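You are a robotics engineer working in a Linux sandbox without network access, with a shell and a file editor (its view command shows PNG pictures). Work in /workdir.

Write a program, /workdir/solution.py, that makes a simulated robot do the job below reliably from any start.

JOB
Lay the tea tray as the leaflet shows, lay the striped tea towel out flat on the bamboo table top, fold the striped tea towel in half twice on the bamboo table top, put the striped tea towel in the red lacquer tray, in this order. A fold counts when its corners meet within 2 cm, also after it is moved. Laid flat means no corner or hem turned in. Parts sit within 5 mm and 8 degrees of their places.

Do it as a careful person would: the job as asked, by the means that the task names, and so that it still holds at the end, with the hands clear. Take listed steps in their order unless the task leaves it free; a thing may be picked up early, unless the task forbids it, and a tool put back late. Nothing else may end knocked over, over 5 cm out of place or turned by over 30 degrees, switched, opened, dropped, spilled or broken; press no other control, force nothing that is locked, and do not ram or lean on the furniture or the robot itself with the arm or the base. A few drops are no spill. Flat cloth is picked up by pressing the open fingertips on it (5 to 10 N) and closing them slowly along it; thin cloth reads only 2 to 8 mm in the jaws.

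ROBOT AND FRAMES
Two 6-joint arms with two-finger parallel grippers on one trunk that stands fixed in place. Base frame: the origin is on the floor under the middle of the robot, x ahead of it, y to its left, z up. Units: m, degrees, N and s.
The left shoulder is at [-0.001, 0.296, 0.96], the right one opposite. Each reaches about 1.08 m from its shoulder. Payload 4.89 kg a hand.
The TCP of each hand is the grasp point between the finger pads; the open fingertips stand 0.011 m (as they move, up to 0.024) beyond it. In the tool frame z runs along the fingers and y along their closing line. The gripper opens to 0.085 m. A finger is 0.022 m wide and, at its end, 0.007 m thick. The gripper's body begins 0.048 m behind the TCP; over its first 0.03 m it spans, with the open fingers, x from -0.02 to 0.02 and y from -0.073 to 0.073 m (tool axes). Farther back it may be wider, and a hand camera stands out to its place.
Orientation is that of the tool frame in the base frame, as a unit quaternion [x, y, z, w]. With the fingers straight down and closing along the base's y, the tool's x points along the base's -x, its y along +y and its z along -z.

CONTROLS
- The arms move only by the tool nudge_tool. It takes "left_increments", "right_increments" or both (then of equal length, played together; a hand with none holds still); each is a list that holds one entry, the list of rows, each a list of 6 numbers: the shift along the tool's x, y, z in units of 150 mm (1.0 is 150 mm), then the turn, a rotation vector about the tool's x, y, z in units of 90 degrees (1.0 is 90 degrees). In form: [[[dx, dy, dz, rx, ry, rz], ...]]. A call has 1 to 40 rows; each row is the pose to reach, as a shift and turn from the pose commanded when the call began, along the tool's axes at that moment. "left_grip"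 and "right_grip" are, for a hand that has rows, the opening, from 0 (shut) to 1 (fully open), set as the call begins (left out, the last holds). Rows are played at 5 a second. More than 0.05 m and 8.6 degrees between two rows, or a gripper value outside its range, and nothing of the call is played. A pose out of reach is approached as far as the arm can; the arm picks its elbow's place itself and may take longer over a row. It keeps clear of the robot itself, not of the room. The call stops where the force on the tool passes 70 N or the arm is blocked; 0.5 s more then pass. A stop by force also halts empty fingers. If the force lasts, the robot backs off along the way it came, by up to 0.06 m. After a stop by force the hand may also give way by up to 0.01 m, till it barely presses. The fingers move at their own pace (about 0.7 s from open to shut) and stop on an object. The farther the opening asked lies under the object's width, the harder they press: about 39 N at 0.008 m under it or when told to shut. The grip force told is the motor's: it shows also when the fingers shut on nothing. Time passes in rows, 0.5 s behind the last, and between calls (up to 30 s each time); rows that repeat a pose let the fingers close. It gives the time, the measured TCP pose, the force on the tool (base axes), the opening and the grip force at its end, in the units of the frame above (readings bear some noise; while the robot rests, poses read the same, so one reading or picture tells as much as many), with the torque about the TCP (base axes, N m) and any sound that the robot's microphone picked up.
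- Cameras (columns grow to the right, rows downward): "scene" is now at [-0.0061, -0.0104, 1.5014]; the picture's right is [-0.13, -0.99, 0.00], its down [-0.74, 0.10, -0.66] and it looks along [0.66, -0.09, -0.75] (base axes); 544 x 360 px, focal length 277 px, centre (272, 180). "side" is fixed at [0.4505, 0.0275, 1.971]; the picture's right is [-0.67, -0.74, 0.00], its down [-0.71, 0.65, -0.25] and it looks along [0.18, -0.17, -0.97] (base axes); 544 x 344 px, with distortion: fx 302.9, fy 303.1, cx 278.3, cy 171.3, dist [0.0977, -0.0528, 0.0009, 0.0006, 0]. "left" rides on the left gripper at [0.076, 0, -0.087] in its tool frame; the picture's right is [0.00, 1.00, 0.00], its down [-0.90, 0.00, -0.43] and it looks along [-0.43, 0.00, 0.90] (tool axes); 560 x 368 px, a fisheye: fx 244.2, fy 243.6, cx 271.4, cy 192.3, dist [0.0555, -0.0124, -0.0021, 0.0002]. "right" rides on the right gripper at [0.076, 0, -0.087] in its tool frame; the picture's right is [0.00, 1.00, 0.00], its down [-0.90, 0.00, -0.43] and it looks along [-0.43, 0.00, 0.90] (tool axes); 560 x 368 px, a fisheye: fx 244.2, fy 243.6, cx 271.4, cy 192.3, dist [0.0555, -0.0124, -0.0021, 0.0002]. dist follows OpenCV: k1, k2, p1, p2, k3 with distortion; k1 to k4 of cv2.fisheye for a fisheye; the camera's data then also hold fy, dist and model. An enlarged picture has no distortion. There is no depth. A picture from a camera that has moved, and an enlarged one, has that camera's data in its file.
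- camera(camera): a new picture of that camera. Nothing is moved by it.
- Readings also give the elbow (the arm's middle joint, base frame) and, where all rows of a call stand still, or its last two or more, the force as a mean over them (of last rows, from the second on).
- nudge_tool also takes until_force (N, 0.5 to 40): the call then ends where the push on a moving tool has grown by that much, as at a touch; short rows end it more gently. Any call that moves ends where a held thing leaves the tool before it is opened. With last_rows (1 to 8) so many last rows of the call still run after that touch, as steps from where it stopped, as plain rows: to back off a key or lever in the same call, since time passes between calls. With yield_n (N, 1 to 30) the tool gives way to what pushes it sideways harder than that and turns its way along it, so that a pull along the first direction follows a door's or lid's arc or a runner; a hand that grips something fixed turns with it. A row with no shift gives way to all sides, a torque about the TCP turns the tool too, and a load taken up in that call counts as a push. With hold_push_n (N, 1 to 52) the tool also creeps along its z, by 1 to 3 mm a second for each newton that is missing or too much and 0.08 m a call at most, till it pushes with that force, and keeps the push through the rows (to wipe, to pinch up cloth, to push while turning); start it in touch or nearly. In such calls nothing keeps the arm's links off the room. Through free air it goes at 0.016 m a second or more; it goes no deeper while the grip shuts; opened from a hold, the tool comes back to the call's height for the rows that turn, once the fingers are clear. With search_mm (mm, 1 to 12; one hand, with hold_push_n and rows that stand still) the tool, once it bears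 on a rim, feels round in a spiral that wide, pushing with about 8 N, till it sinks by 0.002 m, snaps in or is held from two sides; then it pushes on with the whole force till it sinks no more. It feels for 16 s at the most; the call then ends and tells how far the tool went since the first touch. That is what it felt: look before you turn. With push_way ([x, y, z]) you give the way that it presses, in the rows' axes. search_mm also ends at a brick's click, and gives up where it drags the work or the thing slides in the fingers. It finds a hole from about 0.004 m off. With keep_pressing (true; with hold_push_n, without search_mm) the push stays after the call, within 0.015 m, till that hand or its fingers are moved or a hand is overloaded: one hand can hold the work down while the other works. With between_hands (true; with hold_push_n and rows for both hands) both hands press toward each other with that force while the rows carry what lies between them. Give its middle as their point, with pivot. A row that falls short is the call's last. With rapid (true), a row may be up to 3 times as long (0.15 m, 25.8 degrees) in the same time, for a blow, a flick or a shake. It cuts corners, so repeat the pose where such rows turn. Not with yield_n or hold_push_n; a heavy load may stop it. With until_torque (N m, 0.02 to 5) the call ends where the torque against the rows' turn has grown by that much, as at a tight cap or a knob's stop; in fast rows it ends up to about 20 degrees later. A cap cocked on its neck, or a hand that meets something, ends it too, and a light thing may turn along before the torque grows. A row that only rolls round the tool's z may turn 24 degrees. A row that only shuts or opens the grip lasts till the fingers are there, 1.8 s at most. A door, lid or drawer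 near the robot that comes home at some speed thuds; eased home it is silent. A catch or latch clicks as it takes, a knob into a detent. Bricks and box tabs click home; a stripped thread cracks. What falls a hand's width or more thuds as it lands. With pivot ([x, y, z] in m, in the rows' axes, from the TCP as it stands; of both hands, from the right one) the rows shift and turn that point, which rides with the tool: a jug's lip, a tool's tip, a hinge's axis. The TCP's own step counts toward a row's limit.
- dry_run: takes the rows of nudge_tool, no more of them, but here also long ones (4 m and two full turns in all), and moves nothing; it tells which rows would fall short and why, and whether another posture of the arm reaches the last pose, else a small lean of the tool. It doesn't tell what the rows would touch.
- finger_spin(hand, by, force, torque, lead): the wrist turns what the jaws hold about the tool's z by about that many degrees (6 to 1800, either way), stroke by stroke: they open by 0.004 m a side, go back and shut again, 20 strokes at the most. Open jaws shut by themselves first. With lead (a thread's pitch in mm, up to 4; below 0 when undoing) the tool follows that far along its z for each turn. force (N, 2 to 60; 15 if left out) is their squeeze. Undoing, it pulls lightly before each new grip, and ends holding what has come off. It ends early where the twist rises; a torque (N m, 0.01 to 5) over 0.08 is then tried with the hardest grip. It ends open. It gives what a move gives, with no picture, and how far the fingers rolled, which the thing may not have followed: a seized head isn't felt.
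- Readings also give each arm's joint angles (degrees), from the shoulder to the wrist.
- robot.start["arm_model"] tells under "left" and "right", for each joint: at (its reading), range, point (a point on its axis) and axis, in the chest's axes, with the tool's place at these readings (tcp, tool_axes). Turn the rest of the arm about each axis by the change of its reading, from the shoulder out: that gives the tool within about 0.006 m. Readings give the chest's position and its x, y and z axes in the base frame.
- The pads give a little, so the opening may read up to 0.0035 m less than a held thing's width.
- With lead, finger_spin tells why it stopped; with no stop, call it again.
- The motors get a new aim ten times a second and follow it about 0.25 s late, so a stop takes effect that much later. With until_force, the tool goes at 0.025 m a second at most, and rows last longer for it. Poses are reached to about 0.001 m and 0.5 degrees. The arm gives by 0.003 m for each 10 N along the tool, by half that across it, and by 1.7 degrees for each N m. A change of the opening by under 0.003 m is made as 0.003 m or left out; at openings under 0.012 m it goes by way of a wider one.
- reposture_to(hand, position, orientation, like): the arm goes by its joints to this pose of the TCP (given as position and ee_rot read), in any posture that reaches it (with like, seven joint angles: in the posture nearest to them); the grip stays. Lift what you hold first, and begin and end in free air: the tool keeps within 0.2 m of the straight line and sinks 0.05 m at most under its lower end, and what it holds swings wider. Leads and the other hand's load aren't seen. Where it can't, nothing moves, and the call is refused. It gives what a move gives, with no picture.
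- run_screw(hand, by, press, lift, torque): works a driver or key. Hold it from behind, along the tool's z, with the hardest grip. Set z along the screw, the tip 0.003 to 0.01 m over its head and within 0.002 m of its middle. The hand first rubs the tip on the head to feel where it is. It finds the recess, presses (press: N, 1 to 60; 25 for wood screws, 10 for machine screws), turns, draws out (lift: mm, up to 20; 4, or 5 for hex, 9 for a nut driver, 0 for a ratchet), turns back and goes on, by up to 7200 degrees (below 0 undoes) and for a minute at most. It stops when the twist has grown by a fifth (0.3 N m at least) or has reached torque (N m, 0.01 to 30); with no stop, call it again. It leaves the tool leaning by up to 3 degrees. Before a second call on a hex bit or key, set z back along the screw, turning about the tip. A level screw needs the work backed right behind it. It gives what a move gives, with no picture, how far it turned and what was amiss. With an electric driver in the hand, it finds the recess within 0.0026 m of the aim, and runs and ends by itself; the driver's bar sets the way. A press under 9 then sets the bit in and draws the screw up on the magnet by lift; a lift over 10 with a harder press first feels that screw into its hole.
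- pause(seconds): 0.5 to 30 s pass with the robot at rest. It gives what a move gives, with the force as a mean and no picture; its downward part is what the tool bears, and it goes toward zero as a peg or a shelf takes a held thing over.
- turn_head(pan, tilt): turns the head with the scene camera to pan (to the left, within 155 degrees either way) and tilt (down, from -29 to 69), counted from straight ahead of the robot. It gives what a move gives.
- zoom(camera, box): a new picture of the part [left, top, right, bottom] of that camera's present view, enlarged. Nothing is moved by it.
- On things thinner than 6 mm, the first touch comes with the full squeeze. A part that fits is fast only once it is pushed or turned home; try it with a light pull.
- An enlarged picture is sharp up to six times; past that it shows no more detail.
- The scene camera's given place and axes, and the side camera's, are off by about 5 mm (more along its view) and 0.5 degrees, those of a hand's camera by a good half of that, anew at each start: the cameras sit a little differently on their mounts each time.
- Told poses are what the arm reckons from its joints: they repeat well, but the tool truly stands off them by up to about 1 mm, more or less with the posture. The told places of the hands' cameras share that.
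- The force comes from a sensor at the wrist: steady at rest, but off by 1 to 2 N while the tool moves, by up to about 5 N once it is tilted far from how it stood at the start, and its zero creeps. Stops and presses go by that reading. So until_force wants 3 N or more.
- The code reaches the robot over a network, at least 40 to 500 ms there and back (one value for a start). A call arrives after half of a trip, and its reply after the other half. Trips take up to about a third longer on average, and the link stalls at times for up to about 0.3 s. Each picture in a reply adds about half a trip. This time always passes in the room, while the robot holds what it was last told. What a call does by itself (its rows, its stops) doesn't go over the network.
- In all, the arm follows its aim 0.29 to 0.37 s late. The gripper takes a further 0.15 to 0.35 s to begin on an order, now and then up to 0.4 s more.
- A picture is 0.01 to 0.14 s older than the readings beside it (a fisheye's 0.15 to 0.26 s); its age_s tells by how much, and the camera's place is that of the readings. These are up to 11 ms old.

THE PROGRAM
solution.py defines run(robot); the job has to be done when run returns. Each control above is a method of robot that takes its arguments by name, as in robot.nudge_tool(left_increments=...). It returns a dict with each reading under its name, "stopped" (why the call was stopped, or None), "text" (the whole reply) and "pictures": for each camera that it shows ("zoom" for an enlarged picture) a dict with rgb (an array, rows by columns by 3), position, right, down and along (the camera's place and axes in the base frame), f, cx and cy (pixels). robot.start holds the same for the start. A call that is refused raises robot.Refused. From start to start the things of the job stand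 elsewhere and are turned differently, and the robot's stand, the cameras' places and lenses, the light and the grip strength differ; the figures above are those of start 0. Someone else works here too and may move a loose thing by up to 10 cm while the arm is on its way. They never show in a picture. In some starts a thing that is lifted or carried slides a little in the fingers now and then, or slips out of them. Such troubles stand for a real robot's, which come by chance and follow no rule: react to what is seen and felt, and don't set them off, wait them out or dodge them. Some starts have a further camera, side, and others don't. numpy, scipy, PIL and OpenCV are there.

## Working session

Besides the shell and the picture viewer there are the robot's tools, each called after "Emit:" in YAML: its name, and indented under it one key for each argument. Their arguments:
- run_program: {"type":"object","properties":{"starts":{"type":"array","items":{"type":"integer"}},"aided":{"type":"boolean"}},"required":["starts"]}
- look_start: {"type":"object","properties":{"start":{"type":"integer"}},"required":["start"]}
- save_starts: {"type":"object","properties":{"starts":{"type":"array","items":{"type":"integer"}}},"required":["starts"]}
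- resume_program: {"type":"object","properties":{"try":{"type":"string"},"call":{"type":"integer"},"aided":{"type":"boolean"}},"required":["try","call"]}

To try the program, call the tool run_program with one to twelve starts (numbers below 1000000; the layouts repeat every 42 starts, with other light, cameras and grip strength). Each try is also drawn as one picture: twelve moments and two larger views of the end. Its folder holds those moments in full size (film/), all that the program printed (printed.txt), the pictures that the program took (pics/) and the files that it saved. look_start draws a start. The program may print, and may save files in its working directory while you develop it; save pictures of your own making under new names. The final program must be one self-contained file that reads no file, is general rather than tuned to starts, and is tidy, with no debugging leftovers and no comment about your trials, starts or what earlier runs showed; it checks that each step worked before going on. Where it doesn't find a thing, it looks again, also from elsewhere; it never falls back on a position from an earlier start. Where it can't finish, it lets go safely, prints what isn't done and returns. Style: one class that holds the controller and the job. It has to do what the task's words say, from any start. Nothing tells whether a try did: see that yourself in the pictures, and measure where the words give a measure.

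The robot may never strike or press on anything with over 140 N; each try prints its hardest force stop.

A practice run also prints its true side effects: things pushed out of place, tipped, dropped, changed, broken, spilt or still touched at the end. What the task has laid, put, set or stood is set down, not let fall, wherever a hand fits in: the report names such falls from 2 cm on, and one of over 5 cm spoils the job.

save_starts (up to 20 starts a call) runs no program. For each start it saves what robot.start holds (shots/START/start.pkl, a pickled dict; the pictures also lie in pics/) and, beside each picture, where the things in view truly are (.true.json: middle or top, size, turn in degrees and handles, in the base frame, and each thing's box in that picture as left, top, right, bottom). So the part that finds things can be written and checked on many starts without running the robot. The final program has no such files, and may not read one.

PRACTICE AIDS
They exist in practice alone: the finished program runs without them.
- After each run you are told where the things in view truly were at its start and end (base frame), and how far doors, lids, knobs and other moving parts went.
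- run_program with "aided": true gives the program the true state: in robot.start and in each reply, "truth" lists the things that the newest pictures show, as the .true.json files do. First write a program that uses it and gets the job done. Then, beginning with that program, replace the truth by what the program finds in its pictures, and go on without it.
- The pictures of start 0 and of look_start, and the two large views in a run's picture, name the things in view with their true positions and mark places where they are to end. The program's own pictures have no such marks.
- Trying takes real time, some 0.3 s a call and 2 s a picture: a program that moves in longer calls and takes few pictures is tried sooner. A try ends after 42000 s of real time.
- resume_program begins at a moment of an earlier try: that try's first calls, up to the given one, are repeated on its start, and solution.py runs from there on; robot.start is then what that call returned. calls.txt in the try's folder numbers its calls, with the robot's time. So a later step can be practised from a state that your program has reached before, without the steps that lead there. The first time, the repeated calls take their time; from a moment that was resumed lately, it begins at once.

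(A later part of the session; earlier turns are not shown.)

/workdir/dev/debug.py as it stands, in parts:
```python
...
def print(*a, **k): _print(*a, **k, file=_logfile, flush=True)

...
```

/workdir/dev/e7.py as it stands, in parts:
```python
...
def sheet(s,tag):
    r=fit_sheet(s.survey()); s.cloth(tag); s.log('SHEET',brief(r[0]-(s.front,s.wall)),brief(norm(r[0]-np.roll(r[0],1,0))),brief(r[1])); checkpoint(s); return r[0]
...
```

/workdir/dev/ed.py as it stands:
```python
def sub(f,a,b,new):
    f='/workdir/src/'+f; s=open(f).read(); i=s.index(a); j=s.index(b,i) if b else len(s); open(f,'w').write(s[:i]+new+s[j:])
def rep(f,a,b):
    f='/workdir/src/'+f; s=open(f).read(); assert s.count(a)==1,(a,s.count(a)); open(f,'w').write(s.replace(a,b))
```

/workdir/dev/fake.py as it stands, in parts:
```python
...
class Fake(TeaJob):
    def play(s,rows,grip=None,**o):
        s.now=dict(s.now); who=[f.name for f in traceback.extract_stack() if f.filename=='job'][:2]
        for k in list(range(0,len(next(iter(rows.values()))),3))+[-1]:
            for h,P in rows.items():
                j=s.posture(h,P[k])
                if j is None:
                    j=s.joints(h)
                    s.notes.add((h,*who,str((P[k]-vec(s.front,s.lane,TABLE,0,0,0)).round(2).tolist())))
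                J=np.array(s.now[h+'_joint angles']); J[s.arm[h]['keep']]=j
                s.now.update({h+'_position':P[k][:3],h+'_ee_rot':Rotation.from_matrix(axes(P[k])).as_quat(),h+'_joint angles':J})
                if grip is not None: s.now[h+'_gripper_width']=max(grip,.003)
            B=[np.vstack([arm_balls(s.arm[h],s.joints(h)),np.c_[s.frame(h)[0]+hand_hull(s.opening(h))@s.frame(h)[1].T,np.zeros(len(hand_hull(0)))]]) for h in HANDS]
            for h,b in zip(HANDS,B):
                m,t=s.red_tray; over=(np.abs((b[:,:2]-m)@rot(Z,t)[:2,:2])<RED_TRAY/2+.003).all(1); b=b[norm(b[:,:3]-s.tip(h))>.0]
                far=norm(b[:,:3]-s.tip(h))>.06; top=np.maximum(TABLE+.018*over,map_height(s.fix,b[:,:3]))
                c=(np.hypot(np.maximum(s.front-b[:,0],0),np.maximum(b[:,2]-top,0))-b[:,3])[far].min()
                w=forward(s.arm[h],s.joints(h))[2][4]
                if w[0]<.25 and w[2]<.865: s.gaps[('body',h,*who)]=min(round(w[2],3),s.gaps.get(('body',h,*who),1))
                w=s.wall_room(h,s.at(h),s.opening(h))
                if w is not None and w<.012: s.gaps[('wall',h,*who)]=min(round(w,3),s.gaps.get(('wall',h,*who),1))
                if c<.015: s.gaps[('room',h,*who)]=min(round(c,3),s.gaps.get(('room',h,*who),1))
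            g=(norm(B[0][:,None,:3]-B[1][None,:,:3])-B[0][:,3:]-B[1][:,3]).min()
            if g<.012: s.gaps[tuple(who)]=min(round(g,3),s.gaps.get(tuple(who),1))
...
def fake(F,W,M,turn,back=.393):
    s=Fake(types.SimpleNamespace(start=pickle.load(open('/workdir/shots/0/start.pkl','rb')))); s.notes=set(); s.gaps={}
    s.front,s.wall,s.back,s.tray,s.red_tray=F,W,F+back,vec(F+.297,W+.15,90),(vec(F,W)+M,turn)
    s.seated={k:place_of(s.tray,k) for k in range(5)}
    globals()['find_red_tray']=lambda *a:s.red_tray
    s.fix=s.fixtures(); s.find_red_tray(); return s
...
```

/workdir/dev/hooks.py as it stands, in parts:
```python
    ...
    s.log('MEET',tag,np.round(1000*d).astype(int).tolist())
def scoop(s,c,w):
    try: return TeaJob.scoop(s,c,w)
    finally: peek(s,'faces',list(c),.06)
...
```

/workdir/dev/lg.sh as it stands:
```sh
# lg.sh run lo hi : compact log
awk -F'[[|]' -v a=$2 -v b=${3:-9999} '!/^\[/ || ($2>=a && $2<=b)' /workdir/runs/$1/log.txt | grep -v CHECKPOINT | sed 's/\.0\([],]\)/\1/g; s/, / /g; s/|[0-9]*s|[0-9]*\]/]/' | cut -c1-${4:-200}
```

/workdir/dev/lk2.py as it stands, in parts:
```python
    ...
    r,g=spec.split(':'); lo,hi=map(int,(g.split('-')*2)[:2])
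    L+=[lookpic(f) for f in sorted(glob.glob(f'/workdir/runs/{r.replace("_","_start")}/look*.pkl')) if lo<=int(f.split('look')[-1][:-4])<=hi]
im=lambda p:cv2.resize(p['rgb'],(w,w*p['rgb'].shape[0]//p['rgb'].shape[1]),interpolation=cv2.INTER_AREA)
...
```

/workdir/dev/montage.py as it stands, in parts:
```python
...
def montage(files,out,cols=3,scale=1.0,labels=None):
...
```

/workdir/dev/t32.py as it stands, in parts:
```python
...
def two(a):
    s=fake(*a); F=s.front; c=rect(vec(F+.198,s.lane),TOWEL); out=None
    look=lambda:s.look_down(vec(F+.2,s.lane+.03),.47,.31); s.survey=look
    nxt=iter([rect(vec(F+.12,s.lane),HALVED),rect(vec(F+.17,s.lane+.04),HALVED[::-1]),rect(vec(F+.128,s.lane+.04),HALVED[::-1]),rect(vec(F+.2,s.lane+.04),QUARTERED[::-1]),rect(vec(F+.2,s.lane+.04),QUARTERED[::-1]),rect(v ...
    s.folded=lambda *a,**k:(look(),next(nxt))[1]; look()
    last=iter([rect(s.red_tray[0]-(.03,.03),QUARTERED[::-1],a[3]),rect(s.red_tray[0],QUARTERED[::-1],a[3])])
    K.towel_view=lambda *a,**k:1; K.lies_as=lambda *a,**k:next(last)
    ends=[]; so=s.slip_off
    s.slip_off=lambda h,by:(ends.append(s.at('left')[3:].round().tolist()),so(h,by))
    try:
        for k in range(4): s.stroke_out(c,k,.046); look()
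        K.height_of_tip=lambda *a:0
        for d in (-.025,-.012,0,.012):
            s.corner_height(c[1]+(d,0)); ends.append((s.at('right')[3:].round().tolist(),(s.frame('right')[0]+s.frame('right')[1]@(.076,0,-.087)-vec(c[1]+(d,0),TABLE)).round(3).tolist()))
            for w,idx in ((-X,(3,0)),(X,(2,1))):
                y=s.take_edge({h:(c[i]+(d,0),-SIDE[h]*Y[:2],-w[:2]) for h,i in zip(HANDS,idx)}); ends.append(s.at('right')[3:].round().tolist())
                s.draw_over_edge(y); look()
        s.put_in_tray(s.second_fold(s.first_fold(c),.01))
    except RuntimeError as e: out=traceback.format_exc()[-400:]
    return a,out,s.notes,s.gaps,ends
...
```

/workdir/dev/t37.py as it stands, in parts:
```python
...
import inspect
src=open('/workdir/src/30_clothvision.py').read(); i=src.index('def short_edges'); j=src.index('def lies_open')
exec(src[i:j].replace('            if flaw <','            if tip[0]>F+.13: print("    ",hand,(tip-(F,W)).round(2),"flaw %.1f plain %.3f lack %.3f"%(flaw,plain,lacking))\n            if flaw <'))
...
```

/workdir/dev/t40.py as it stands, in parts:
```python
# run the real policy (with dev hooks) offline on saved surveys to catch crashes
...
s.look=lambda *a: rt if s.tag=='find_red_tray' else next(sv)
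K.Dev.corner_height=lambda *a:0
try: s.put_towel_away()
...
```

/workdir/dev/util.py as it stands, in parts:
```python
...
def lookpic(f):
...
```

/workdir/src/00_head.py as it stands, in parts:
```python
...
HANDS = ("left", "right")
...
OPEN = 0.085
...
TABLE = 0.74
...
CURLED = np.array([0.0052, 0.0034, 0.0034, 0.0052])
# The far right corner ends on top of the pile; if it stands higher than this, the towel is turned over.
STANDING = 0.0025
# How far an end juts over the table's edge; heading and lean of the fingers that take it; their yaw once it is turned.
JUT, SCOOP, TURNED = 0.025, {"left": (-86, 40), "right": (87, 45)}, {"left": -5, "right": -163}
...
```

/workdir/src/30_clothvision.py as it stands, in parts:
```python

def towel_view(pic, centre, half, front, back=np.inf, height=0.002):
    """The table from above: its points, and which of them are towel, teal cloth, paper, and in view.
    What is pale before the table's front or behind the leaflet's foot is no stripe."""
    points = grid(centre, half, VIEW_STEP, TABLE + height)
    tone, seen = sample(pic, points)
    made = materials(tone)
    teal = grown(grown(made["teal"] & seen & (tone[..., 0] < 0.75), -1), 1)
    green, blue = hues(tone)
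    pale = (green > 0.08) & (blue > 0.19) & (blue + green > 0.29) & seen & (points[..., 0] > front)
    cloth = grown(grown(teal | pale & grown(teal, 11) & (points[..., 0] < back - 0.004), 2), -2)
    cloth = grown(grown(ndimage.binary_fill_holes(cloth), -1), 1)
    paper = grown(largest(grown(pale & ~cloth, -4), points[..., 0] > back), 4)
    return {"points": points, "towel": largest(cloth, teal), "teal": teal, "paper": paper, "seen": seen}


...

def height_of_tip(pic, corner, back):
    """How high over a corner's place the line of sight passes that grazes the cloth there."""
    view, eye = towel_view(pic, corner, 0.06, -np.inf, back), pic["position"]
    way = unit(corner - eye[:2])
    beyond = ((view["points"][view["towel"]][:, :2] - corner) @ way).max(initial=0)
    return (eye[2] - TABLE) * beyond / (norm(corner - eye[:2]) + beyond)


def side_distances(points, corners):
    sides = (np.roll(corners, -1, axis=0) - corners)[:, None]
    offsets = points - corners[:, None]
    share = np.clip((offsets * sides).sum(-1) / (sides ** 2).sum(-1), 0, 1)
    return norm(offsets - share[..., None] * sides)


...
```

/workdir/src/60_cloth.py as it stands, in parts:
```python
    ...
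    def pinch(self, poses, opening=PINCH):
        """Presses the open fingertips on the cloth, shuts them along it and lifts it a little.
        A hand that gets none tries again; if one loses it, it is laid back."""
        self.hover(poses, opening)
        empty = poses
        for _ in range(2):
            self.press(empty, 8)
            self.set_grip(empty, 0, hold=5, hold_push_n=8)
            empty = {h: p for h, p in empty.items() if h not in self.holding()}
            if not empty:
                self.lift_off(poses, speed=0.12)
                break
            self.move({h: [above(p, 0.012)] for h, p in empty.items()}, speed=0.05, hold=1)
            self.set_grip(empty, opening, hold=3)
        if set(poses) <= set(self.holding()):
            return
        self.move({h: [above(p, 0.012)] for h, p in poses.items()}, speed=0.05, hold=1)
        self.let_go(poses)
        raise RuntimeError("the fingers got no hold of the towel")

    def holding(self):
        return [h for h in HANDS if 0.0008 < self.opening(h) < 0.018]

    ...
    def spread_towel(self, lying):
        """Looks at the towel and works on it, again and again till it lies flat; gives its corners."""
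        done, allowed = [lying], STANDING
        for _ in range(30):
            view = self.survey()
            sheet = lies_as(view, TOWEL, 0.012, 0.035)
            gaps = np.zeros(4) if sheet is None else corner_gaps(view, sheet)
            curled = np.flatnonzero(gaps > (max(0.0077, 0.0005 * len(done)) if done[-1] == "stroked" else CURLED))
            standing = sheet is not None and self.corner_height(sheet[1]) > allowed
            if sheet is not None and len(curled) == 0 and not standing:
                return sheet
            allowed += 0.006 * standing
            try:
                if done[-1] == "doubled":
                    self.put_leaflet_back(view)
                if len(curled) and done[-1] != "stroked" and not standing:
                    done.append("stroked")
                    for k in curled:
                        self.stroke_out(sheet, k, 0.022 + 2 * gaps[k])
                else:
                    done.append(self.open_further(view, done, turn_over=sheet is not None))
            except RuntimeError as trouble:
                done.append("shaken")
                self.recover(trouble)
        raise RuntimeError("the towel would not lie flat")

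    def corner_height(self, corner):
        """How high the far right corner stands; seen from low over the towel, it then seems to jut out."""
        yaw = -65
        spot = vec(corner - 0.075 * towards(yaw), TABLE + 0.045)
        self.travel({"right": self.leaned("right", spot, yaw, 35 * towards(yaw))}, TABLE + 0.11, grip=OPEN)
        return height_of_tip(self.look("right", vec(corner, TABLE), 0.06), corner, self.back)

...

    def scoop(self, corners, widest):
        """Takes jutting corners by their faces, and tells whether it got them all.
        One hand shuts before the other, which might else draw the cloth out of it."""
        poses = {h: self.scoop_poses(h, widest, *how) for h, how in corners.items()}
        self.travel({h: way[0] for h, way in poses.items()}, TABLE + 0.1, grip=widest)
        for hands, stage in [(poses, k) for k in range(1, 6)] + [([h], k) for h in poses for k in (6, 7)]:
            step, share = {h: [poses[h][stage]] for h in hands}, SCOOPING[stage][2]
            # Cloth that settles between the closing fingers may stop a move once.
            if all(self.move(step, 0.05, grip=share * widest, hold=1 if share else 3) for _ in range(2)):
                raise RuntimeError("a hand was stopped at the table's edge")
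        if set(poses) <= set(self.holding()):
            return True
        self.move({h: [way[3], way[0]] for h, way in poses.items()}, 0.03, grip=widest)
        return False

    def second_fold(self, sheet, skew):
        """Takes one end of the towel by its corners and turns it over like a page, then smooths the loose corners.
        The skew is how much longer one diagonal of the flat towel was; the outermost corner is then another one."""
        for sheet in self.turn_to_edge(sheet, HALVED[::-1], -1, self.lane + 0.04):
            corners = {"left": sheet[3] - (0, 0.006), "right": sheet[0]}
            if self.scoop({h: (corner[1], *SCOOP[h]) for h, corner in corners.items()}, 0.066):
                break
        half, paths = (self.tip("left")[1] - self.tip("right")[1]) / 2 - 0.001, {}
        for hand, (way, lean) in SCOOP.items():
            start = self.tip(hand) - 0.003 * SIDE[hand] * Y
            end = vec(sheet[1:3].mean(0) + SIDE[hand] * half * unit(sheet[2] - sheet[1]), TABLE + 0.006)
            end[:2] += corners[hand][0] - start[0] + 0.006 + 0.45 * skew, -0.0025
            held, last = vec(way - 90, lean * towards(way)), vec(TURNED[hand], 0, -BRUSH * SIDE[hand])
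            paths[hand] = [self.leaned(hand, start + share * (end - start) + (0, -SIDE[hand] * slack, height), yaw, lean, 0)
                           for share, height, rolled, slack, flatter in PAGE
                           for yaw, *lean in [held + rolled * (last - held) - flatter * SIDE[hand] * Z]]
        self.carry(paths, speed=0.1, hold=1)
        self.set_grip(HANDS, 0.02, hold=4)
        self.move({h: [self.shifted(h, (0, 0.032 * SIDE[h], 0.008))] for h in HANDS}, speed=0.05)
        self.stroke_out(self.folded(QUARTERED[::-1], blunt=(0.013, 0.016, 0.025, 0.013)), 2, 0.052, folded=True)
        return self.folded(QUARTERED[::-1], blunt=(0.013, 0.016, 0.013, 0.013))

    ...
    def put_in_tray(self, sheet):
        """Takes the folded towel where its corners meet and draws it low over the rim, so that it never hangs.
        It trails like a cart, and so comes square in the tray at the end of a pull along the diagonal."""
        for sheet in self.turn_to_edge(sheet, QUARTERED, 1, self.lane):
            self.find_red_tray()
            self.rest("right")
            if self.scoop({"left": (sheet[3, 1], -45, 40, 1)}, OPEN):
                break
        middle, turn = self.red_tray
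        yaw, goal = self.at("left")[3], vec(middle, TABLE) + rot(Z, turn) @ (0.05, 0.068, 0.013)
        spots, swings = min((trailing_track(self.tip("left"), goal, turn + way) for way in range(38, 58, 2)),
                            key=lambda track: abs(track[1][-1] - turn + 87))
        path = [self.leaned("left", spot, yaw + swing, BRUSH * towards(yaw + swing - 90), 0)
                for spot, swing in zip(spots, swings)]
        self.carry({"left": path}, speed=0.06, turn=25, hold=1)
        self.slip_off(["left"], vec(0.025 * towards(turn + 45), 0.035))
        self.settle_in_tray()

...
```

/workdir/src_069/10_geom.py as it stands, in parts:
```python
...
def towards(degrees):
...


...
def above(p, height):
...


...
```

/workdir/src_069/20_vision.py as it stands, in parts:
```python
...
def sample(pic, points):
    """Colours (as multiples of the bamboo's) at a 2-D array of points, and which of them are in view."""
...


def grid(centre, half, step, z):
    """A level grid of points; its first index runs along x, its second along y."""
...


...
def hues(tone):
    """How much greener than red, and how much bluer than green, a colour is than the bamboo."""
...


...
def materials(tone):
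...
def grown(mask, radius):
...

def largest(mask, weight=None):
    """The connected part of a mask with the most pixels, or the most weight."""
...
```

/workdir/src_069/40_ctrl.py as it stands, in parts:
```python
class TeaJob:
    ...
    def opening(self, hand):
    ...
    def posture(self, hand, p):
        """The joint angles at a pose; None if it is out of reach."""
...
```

View /workdir/view/m.jpg

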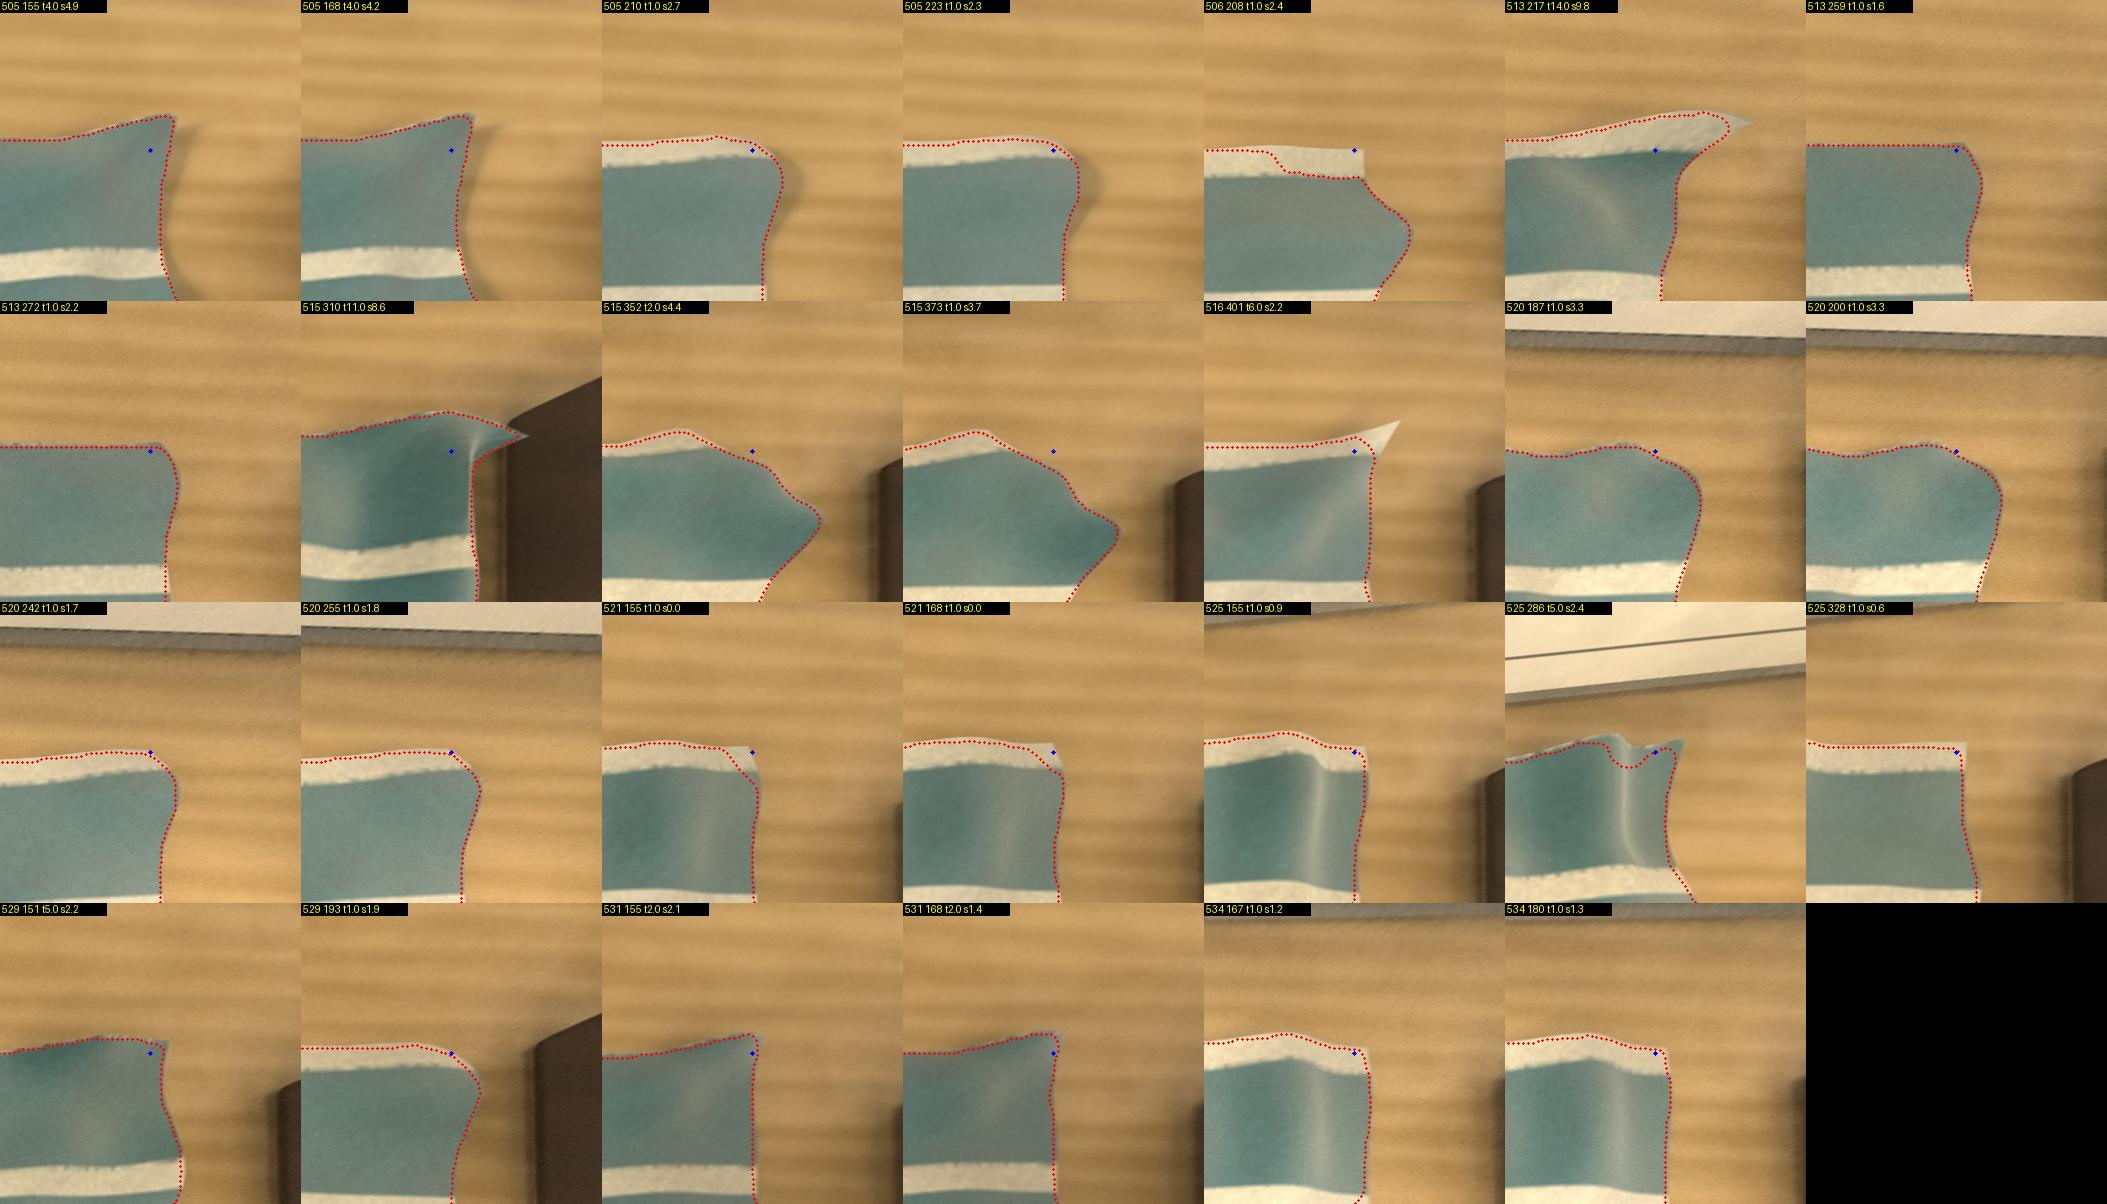

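```bash
cd /workdir; grep -n -A12 "^def hues\|^def materials\|^def grown\|^def largest\|^def grid\|^def sample" src/20_vision.py | cut -c1-140; cat > dev/t99.py <<'EOF'
exec(open('/workdir/dev/util.py').read())
import re
def jut(pic,corner,back,step,g=.08,b=.19):
    points=grid(corner,.03,step,TABLE+.002); tone,seen=sample(pic,points); green,blue=hues(tone)
    cloth=largest((green>g)&(blue>b)&(blue+green>g+b+.02)&seen&(points[...,0]<back-.004))
    return 1000*((points[cloth][:,:2]-corner)@towards(-45)).max(initial=0)
for d in sorted(glob.glob('/workdir/runs/079_start*')):
    st=pickle.load(open(sorted(glob.glob(d+'/state*.pkl'))[0],'rb')); F,B,lane=st['front'],st['back'],st['lane']
    for m in re.finditer(r'\[(\d+)\|.*HEIGHT seen (\S+) true (\S+) corner (\[.*?\]) off (\[.*?\])',open(d+'/log.txt').read()):
        n=int(m[1]); pic=lookpic(f'{d}/look{n:03d}.pkl'); corner=np.array(eval(m[4]))
        print(d[-3:],n,'true',m[3],'seen',m[2],np.round([jut(pic,corner,B,.0015),jut(pic,corner,B,.0005),jut(pic,corner,B,.0005,.06,.14),jut(pic,corner,B,.0005,.04,.1)],1),'room %.0f'%(1000*(B-corner[0])))
EOF
python3 dev/t99.py | sort -k4 -g
```

```text
58:def sample(pic, points):
59-    """Colours (as multiples of the bamboo's) at a 2-D array of points, and which of them are in view."""
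60-    uv = np.clip(project(pic, points), -1e4, 1e4).astype(np.float32)
61-    seen = cv2.remap(pic["mask"], uv, None, cv2.INTER_NEAREST) > 0
62-    return cv2.remap(pic["tone"], uv, None, cv2.INTER_LINEAR, borderMode=cv2.BORDER_REPLICATE), seen
63-
64-
65:def grid(centre, half, step, z):
66-    """A level grid of points; its first index runs along x, its second along y."""
67-    hx, hy = (np.round(np.broadcast_to(half, 2) / step)).astype(int)
68-    x, y = np.mgrid[-hx:hx + 1, -hy:hy + 1] * step
69-    return np.stack([x + centre[0], y + centre[1], np.full(x.shape, z)], -1)
70-
71-
72-def remounted(pic, mount):
73-    """The picture with its camera shifted (m) and turned (rad) in the camera's own axes."""
74-    C = np.stack([pic["right"], pic["down"], pic["along"]], 1)
75-    right, below, along = (C @ cv2.Rodrigues(mount[3:])[0]).T
76-    return {**pic, "position": pic["position"] + C @ mount[:3], "right": right, "down": below, "along": along}
77-
--
79:def hues(tone):
80-    """How much greener than red, and how much bluer than green, a colour is than the bamboo."""
81-    light = np.log(tone + 0.02)
82-    return light[..., 1] - light[..., 0], light[..., 2] - light[..., 1]
83-
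84-
85-def clay_share(tone):
86-    green, blue = hues(tone)
87-    return np.clip((0.5 * blue - green) / 0.22, 0, 1)
88-
89-
90:def materials(tone):
91-    green, blue = hues(tone)
92-    return {"wood": (np.abs(green) < 0.09) & (blue + green < 0.22) & (blue < 0.16),
93-            "pale": (green > 0.09) & (green < 0.3) & (blue + green > 0.26),
94-            "teal": (green > 0.31) & (blue > 0.2),
95-            "clay": (0.5 * blue - green > 0.12) & (green < -0.04),
96-            "red": green < -0.2}
97-
98-
99-def disc(radius):
100-    n = int(np.ceil(radius))
101-    return (np.hypot(*np.mgrid[-n:n + 1, -n:n + 1]) <= radius).astype(np.uint8)
102-
--
104:def grown(mask, radius):
105-    change = cv2.dilate if radius > 0 else cv2.erode
106-    return change(mask.astype(np.uint8), disc(abs(radius))) > 0
107-
108-
109:def largest(mask, weight=None):
110-    """The connected part of a mask with the most pixels, or the most weight."""
111-    labels, count = ndimage.label(mask)
112-    sums = np.bincount(labels[mask if weight is None else mask & weight], minlength=count + 1)
113-    return (labels == sums.argmax()) & mask
114-
115-
116-def round_spots(mask, points, radius, least, allowed=True):
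117-    """Middles of the round patches of that radius in a mask, the clearest first."""
118-    step = points[1, 0, 0] - points[0, 0, 0]
119-    kernels = [disc(r / step).astype(np.float32) for r in (0.9 * radius, radius + 0.004, radius + 0.011)]
120-    inner, near, far = (cv2.filter2D(mask.astype(np.float32), -1, k) for k in kernels)
121-    score = (inner / kernels[0].sum() - 0.8 * (far - near) / (kernels[2].sum() - kernels[1].sum())) * allowed
505 210 true 1.0 seen 2.7 [3.2 3.2 3.5 3.5] room 64
505 223 true 1.0 seen 2.3 [2.1 2.8 2.8 3.2] room 64
506 208 true 1.0 seen 2.4 [1.1 1.4 1.8 1.8] room 53
513 259 true 1.0 seen 1.6 [2.1 2.8 3.2 3.5] room 71
513 272 true 1.0 seen 2.2 [3.2 3.9 4.2 4.2] room 71
515 373 true 1.0 seen 3.7 [0. 0. 0. 0.] room 22
520 187 true 1.0 seen 3.3 [2.1 2.8 3.2 3.5] room 16
520 200 true 1.0 seen 3.3 [2.1 2.8 3.2 3.2] room 16
520 242 true 1.0 seen 1.7 [0.  0.4 0.7 0.7] room 17
520 255 true 1.0 seen 1.8 [0.  0.7 1.1 1.1] room 17
521 155 true 1.0 seen 0.0 [0.  0.  0.  0.4] room 55
521 168 true 1.0 seen 0.0 [0.  1.1 1.4 1.8] room 56
525 155 true 1.0 seen 0.9 [2.1 2.8 3.2 3.2] room 20
525 328 true 1.0 seen 0.6 [2.1 3.5 3.9 4.2] room 21
529 193 true 1.0 seen 1.9 [1.1 1.4 1.4 1.8] room 84
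534 167 true 1.0 seen 1.2 [3.2 3.2 3.5 3.9] room 41
534 180 true 1.0 seen 1.3 [2.1 2.8 3.2 3.5] room 41
515 352 true 2.0 seen 4.4 [1.1 1.4 1.8 1.8] room 26
531 155 true 2.0 seen 2.1 [5.3 5.3 5.7 6. ] room 66
531 168 true 2.0 seen 1.4 [5.3 5.7 6.  6. ] room 67
505 155 true 4.0 seen 4.9 [11.7 12.4 12.7 13.1] room 68
505 168 true 4.0 seen 4.2 [11.7 12.  12.4 12.7] room 69
525 286 true 5.0 seen 2.4 [1.1 1.1 1.4 1.4] room -0
529 151 true 5.0 seen 2.2 [5.3 6.  6.4 6.7] room 70
516 401 true 6.0 seen 2.2 [13.8 15.6 15.9 15.9] room 45
515 310 true 11.0 seen 8.6 [19.1 19.8 19.8 20.2] room 40
513 217 true 14.0 seen 9.8 [25.5 26.2 26.5 26.9] room 75
```

```bash
cd /workdir/dev; cat > p_tmp.py <<'EOF'
from ed import *
rep('00_head.py','''# The far right corner ends on top of the pile; if it stands higher than this, the towel is turned over.
STANDING = 0.0025
''','''# The far right corner ends on top of the pile; if it seems to jut out more than this, the towel is turned over.
STANDING = 0.008
# What each layer of cloth adds to the jaws' reading, at the least.
LAYER = 0.0008
''')
sub('30_clothvision.py','def height_of_tip','def side_distances','''def reach_beyond(pic, corner, back):
    """How far the very tip of the cloth is seen beyond the place of its far right corner."""
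    points = grid(corner, 0.03, 0.0005, TABLE + 0.002)
    tone, seen = sample(pic, points)
    cloth = largest((materials(tone)["teal"] | stripe_pale(tone) & (points[..., 0] < back - 0.004)) & seen)
    return ((points[cloth][:, :2] - corner) @ towards(-45)).max(initial=0)


''')
rep('30_clothvision.py','''def towel_view(''','''def stripe_pale(tone):
    green, blue = hues(tone)
    return (green > 0.08) & (blue > 0.19) & (blue + green > 0.29)


def towel_view(''')
rep('30_clothvision.py','''    made = materials(tone)
    teal = grown(grown(made["teal"] & seen & (tone[..., 0] < 0.75), -1), 1)
    green, blue = hues(tone)
    pale = (green > 0.08) & (blue > 0.19) & (blue + green > 0.29) & seen & (points[..., 0] > front)
''','''    teal = grown(grown(materials(tone)["teal"] & seen & (tone[..., 0] < 0.75), -1), 1)
    pale = stripe_pale(tone) & seen & (points[..., 0] > front)
''')
rep('60_cloth.py','self.corner_height(sheet[1]) > allowed','self.seeming_jut(sheet[1]) > allowed')
rep('60_cloth.py','allowed += 0.006 * standing','allowed += 0.006 * standing')
rep('60_cloth.py','''    def corner_height(self, corner):
        """How high the far right corner stands; seen from low over the towel, it then seems to jut out."""''','''    def seeming_jut(self, corner):
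        """How far the far right corner seems to jut out from low over the towel, as it does if it stands up."""''')
rep('60_cloth.py','return height_of_tip(','return reach_beyond(')
rep('60_cloth.py','''    def scoop(self, corners, widest):
        """Takes jutting corners by their faces, and tells whether it got them all.''','''    def scoop(self, corners, widest, layers):
        """Takes jutting corners by their faces, and tells whether it got them with all their layers.''')
rep('60_cloth.py','''        if set(poses) <= set(self.holding()):
            return True
''','''        if set(poses) <= set(self.holding(layers)):
            return True
''')
rep('60_cloth.py','''    def holding(self):
        return [h for h in HANDS if 0.0008 < self.opening(h) < 0.018]''','''    def holding(self, layers=1):
        return [h for h in HANDS if layers * LAYER < self.opening(h) < 0.018]''')
rep('60_cloth.py','corners.items()}, 0.066):','corners.items()}, 0.066, layers=2):')
rep('60_cloth.py','-45, 40, 1)}, OPEN):','-45, 40, 1)}, OPEN, layers=4):')
EOF
python3 p_tmp.py; sed -i 's/def scoop(s,c,w):/def scoop(s,c,w,**k):/; s/TeaJob.scoop(s,c,w)/TeaJob.scoop(s,c,w,**k)/' hooks.py; sed -i 's/K.height_of_tip/K.reach_beyond/; s/s.corner_height/s.seeming_jut/' t32.py; sed -i 's/corner_height/seeming_jut/' t40.py; sed -i 's/max(grip,.003)/max(grip,.004)/' fake.py
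sed -i 's/np.round(\[jut.*,1),/round(1000*reach_beyond(pic,corner,B),1),/' t99.py; python3 t99.py | sort -k4 -g | awk '{print $1,$2,$4,$7}' | tr '\n' '|'; cd ..; cat > dev/sv.py <<'EOF'
# surveys of a run: sv.py cols width run lo hi
exec(open('/workdir/dev/util.py').read())
a=sys.argv; w=int(a[2]); L=[]
for spec in a[3:]:
    r,g=spec.split(':'); lo,hi=map(int,g.split('-'))
    L+=[p for f in sorted(glob.glob(f'/workdir/runs/{r.replace("_","_start")}/look*.pkl')) if lo<=int(f.split('look')[-1][:-4])<=hi for p in [lookpic(f)] if p['tag']=='survey']
im=lambda p:cv2.resize(np.ascontiguousarray(p['rgb'][::-1,::-1][p['rgb'].shape[0]//8:]),(w,w*7//8),interpolation=cv2.INTER_AREA)
montage([im(p) for p in L],'/workdir/view/m.jpg',int(a[1]),1,[p['file'].split('start')[-1][:-4].replace('look','') for p in L])
EOF
python3 dev/sv.py 8 240 079_511:90-500 079_516:90-500
```

```text
505 210 1.0 3.2|505 223 1.0 2.8|506 208 1.0 1.4|513 259 1.0 2.8|513 272 1.0 3.9|515 373 1.0 0.0|520 187 1.0 2.8|520 200 1.0 2.8|520 242 1.0 0.4|520 255 1.0 0.7|521 155 1.0 0.0|521 168 1.0 1.1|525 155 1.0 2.8|525 328 1.0 3.5|529 193 1.0 1.4|534 167 1.0 3.2|534 180 1.0 2.8|515 352 2.0 1.4|531 155 2.0 5.3|531 168 2.0 5.7|505 155 4.0 12.4|505 168 4.0 12.0|525 286 5.0 7.4|529 151 5.0 6.0|516 401 6.0 15.6|515 310 11.0 19.8|513 217 14.0 26.2|
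```

View /workdir/view/m.jpg

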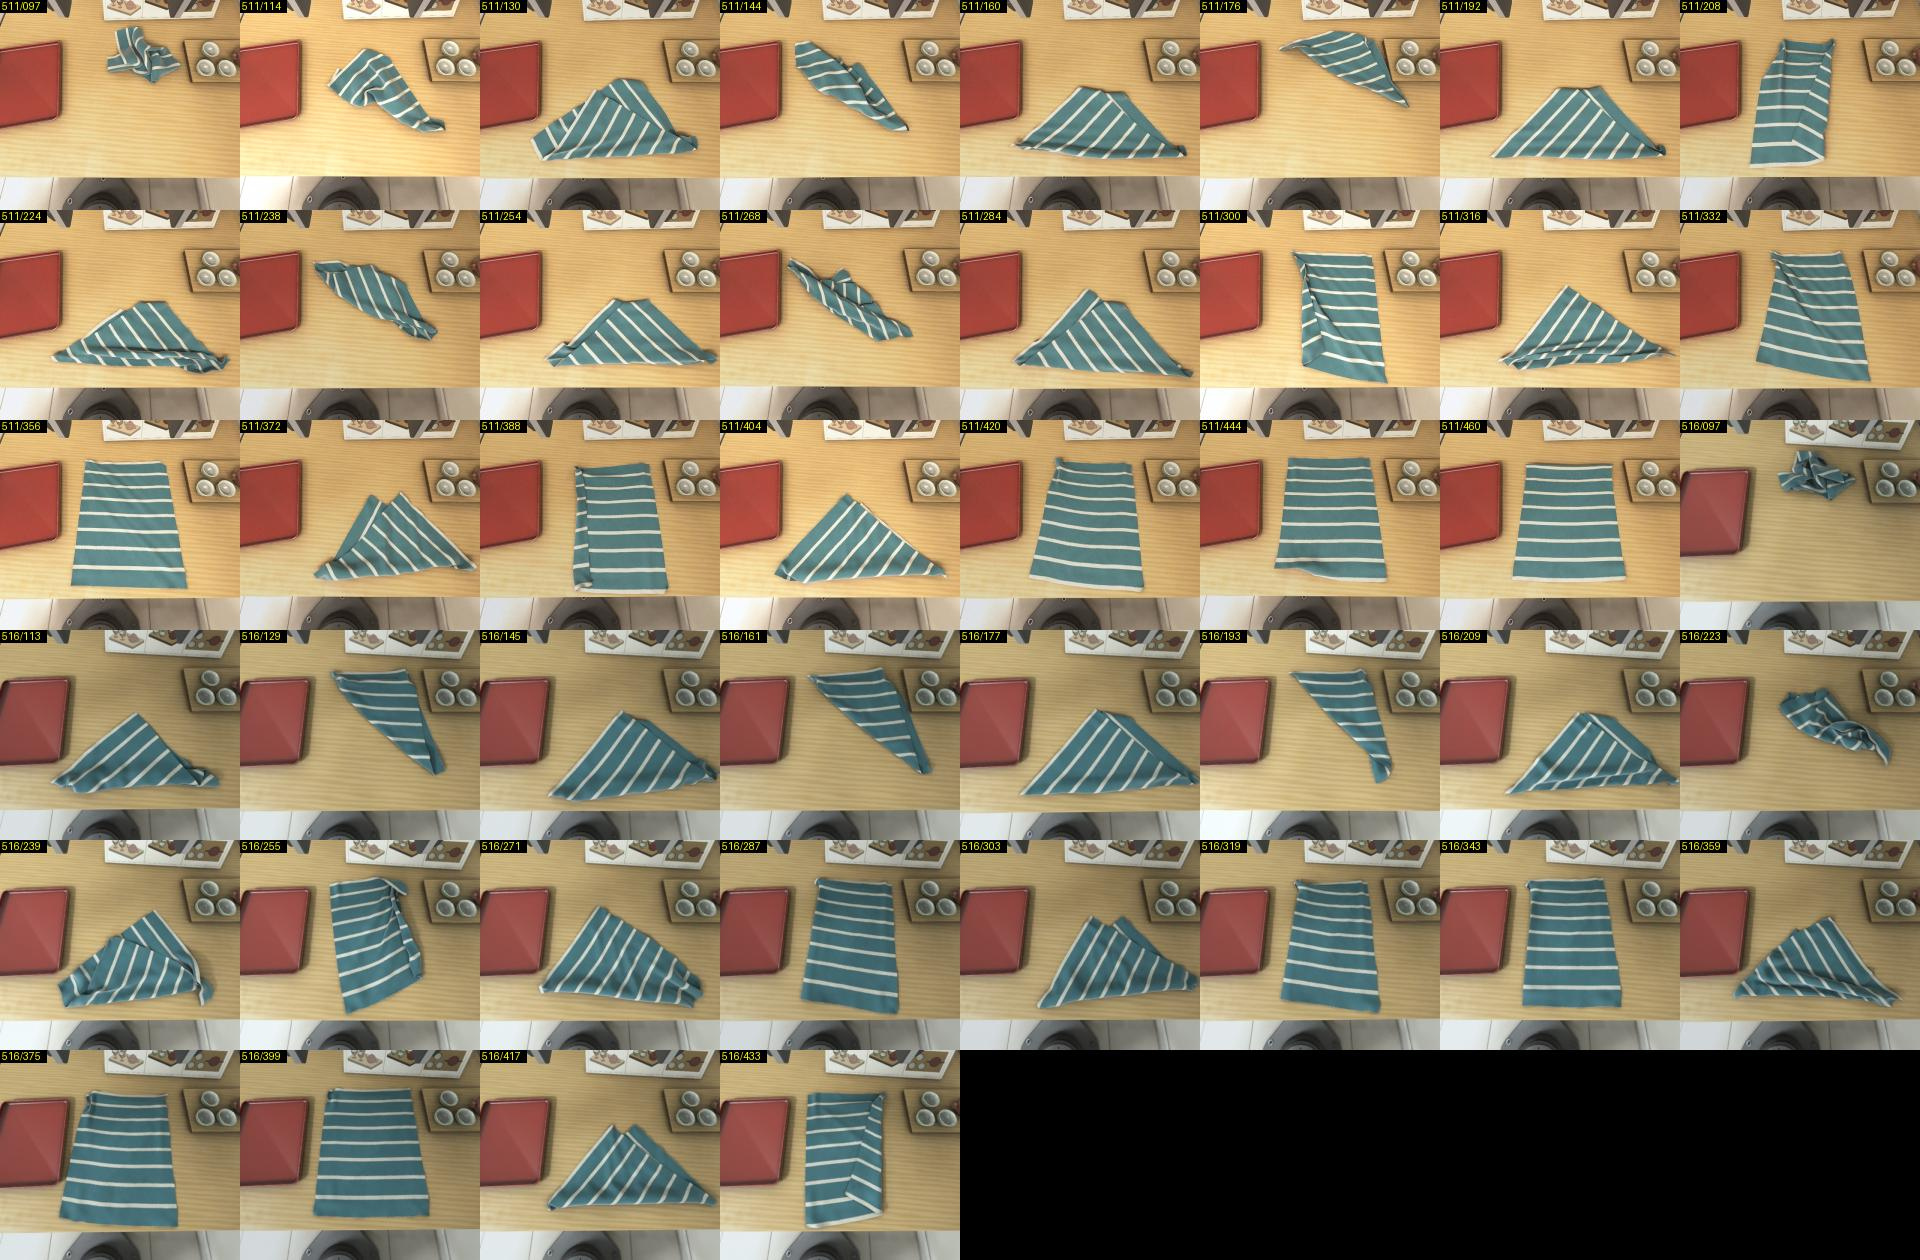

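```bash
cd /workdir; sh dev/lg.sh 079_start516 359 370 260 | grep -v "^ \|Trace\|KeyE"; sh dev/lg.sh 079_start525 250 272 260; sed -n '360,366p' runs/079_start516/calls.txt | cut -c1-300; sed -n '260,266p' runs/079_start525/calls.txt | cut -c1-300; grep -H "passed its limit" runs/06[5-9]*/log.txt runs/074*/log.txt | sed 's/stopped in row//; s/the force on the tool passed its limit//' | cut -c1-100; grep -o "stopped.*" runs/070_start421/printed.txt | head
```

```text
[359] TOWEL check0 [[39 229 13] [211 502 7] [71 622 1] [245 393 15]] 0.46 0.766 [0.0503 0.0851]
[359] SHEET False ([258 136 201 421] 0.008 [3 1 1 6]) area 0.465
[359] put_leaflet_back ['view'] -> None
[363] STOP stopped in row 1 (right hand): the force on the tool passed its limit at 70 N (the readings are from after the stop); the commanded pose is now the measured one
[364] pinch {'left': [0.6532 -0.2032 0.7649 -59.1017 0 -0] 'right': [0.4782 -0.3432 0.7665 -100.9612 -1.9014 -9.8176]}  [0.003 0.0019]
[364] take_short_edge ['view'] -> {'left': -0 'right': -41.8595}
[366] TOWEL carry [[113 335 379] [84 360 74] [127 578 100] [101 572 362]] 0.17 1.134 [0.003 0.0019]
[368] TOWEL carry [[114 324 379] [95 360 75] [107 599 97] [100 583 362]] 0.13 1.134 [0.003 0.0019]
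[368] hang_taut [[0.535 -0.1375 1.11] 0.268 {'left': -0 'right': -41.8595}] -> 0.23
[370] TOWEL carry [[357 326 22] [8 345 1] [30 635 5] [345 583 6]] 0.89 0.778 [0.003 0.0019]

Taking the towel anew: the fold came out uneven.
[251] TOWEL carry [[74 309 66] [116 342 357] [106 575 388] [132 584 93]] 0.14 1.138 [0.0032 0.0024]
[253] TOWEL carry [[69 303 66] [117 332 357] [107 582 388] [119 584 89]] 0.14 1.139 [0.0032 0.0024]
[253] hang_taut [[0.433 -0.238 1.11] 0.268 {'right': -0 'left': -101.9885}] -> 0.2151
[255] TOWEL carry [[8 317 1] [362 334 2] [351 579 31] [49 611 1]] 0.87 0.782 [0.0032 0.0024]
[257] draw_over_edge [{'right': -0 'left': -101.9885}] -> None
[260] TOWEL check0 [[8 317 1] [359 322 3] [368 586 9] [49 611 1]] 0.91 0.772 [0.05 0.0852]
[260] SHEET False ([366 257 324 300] 0.0067 [8 13 1 2]) area 0.907
[264] STOP stopped in row 2 (right hand): the force on the tool passed its limit at 81 N (the readings are from after the stop); the commanded pose is now the measured one
[265] pinch {'left': [0.4066 -0.0963 0.7649 -100.854 -0 -0] 'right': [0.3635 -0.3576 0.7673 79.702 -3.5754 -19.6778]}  [0.0028 0.0028]
[265] take_edge [{'left': [[0.3805 -0.0729] [-0.1883 -0.9821] [0.9821 -0.1883]] 'right': [[0.3308 -0.3698] [0.1788 0.9839] [0.9839 -0.1788]]}] -> {'left': -90 'right': 90.0}
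[267] TOWEL carry [[249 316 355] [241 330 37] [250 615 55] [239 590 349]] 0.11 1.116 [0.0028 0.0028]
[269] TOWEL carry [[249 308 355] [255 329 37] [264 615 53] [240 598 348]] 0.09 1.116 [0.0028 0.0028]
[269] hang_taut [[0.583 -0.238 1.1] 0.268 {'left': -90 'right': 90.0}] -> 0.2637
[271] TOWEL carry [[379 311 351] [384 335 32] [401 620 54] [370 595 344]] 0.1 1.113 [0.0028 0.0028]
360 876.9 s nudge_tool
361 878.5 s nudge_tool
362 880.7 s nudge_tool
363 882.6 s nudge_tool
364 884.1 s nudge_tool
365 887.5 s nudge_tool
366 887.7 s zoom
260 633.3 s zoom
261 638.6 s nudge_tool
262 640.3 s nudge_tool
263 642.6 s nudge_tool
264 648.4 s nudge_tool
265 650.1 s nudge_tool
266 653.6 s nudge_tool
runs/074_start483/log.txt:[281|642s|1714] STOP  2 (right hand):  at 127 N (the readings are from aft
runs/074_start483/log.txt:[282|643s|1717] STOP  1 (right hand):  at 102 N (the readings are from aft
```

```bash
cd /workdir/dev; cat > t96.py <<'EOF'
from fake import *
s=fake(.335,-.69,(.23,.76),-24)
for p in ([0.4782,-0.3432,0.7665,-100.9612,-1.9014,-9.8176],[0.3635,-0.3576,0.7673,79.702,-3.5754,-19.6778],[0.385, -0.417, 0.765, -90.0, 0.0, -0.0]):
    print(s.posture('right',above(np.array(p),.03)).round(1))
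import re,ast,collections
H=collections.Counter()
for d in sorted(glob.glob('/workdir/runs/06[5-9]_start*')+glob.glob('/workdir/runs/07[49]_start*')):
    for l in open(d+'/log.txt'):
        if '] pinch {' in l:
            P=ast.literal_eval(re.search(r'\{.*\}',l)[0])
            for h,p in P.items():
                j=s.posture(h,above(np.array(p),.03))
                if j is not None: H[h,int(j[2]//4*4)]+=1
print(sorted(H.items()))
EOF
python3 t96.py; cd ..; grep -il "passed its limit" runs/0[3-6]*/log.txt | wc -l; grep -H "passed its limit" runs/0[3-6]*/log.txt | sed 's/stopped in row//; s/the force on the tool passed its limit//' | cut -c1-90 | tail -30
```

```text
[ -2.2  15.4 132.5 146.3  99.9  98.9]
[  1.7   6.2 147.  148.9 109.5 -77.2]
[-23.8   2.  150.4 152.4  90.   66.2]
[(('left', 20), 18), (('left', 24), 16), (('left', 28), 19), (('left', 32), 19), (('left', 36), 17), (('left', 40), 12), (('left', 44), 17), (('left', 48), 34), (('left', 52), 22), (('left', 56), 25), (('left', 60), 12), (('left', 64), 28), (('left', 68), 25), (('left', 72), 21), (('left', 76), 15), (('left', 80), 42), (('left', 84), 42), (('left', 88), 20), (('left', 92), 29), (('left', 96), 21), (('left', 100), 45), (('left', 104), 58), (('left', 108), 33), (('left', 112), 25), (('left', 116), 22), (('left', 120), 7), (('right', 44), 3), (('right', 52), 1), (('right', 56), 5), (('right', 60), 3), (('right', 64), 11), (('right', 68), 8), (('right', 72), 22), (('right', 76), 15), (('right', 80), 26), (('right', 84), 28), (('right', 88), 45), (('right', 92), 51), (('right', 96), 53), (('right', 100), 27), (('right', 104), 63), (('right', 108), 32), (('right', 112), 18), (('right', 116), 33), (('right', 120), 29), (('right', 124), 66), (('right', 128), 83), (('right', 132), 55), (('right', 136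), 35), (('right', 140), 19), (('right', 144), 11), (('right', 148), 9), (('right', 152), 1), (('right', 156), 1)]
1
runs/044_start21/log.txt:[332|803s|2559] STOP  1 (right hand):  at 90 N (the readings are 
runs/044_start21/log.txt:[382|936s|3159] STOP  4 (right hand):  at 70 N (the readings are 
runs/044_start21/log.txt:[425|1051s|3685] STOP  1 (right hand):  at 84 N (the readings are
```

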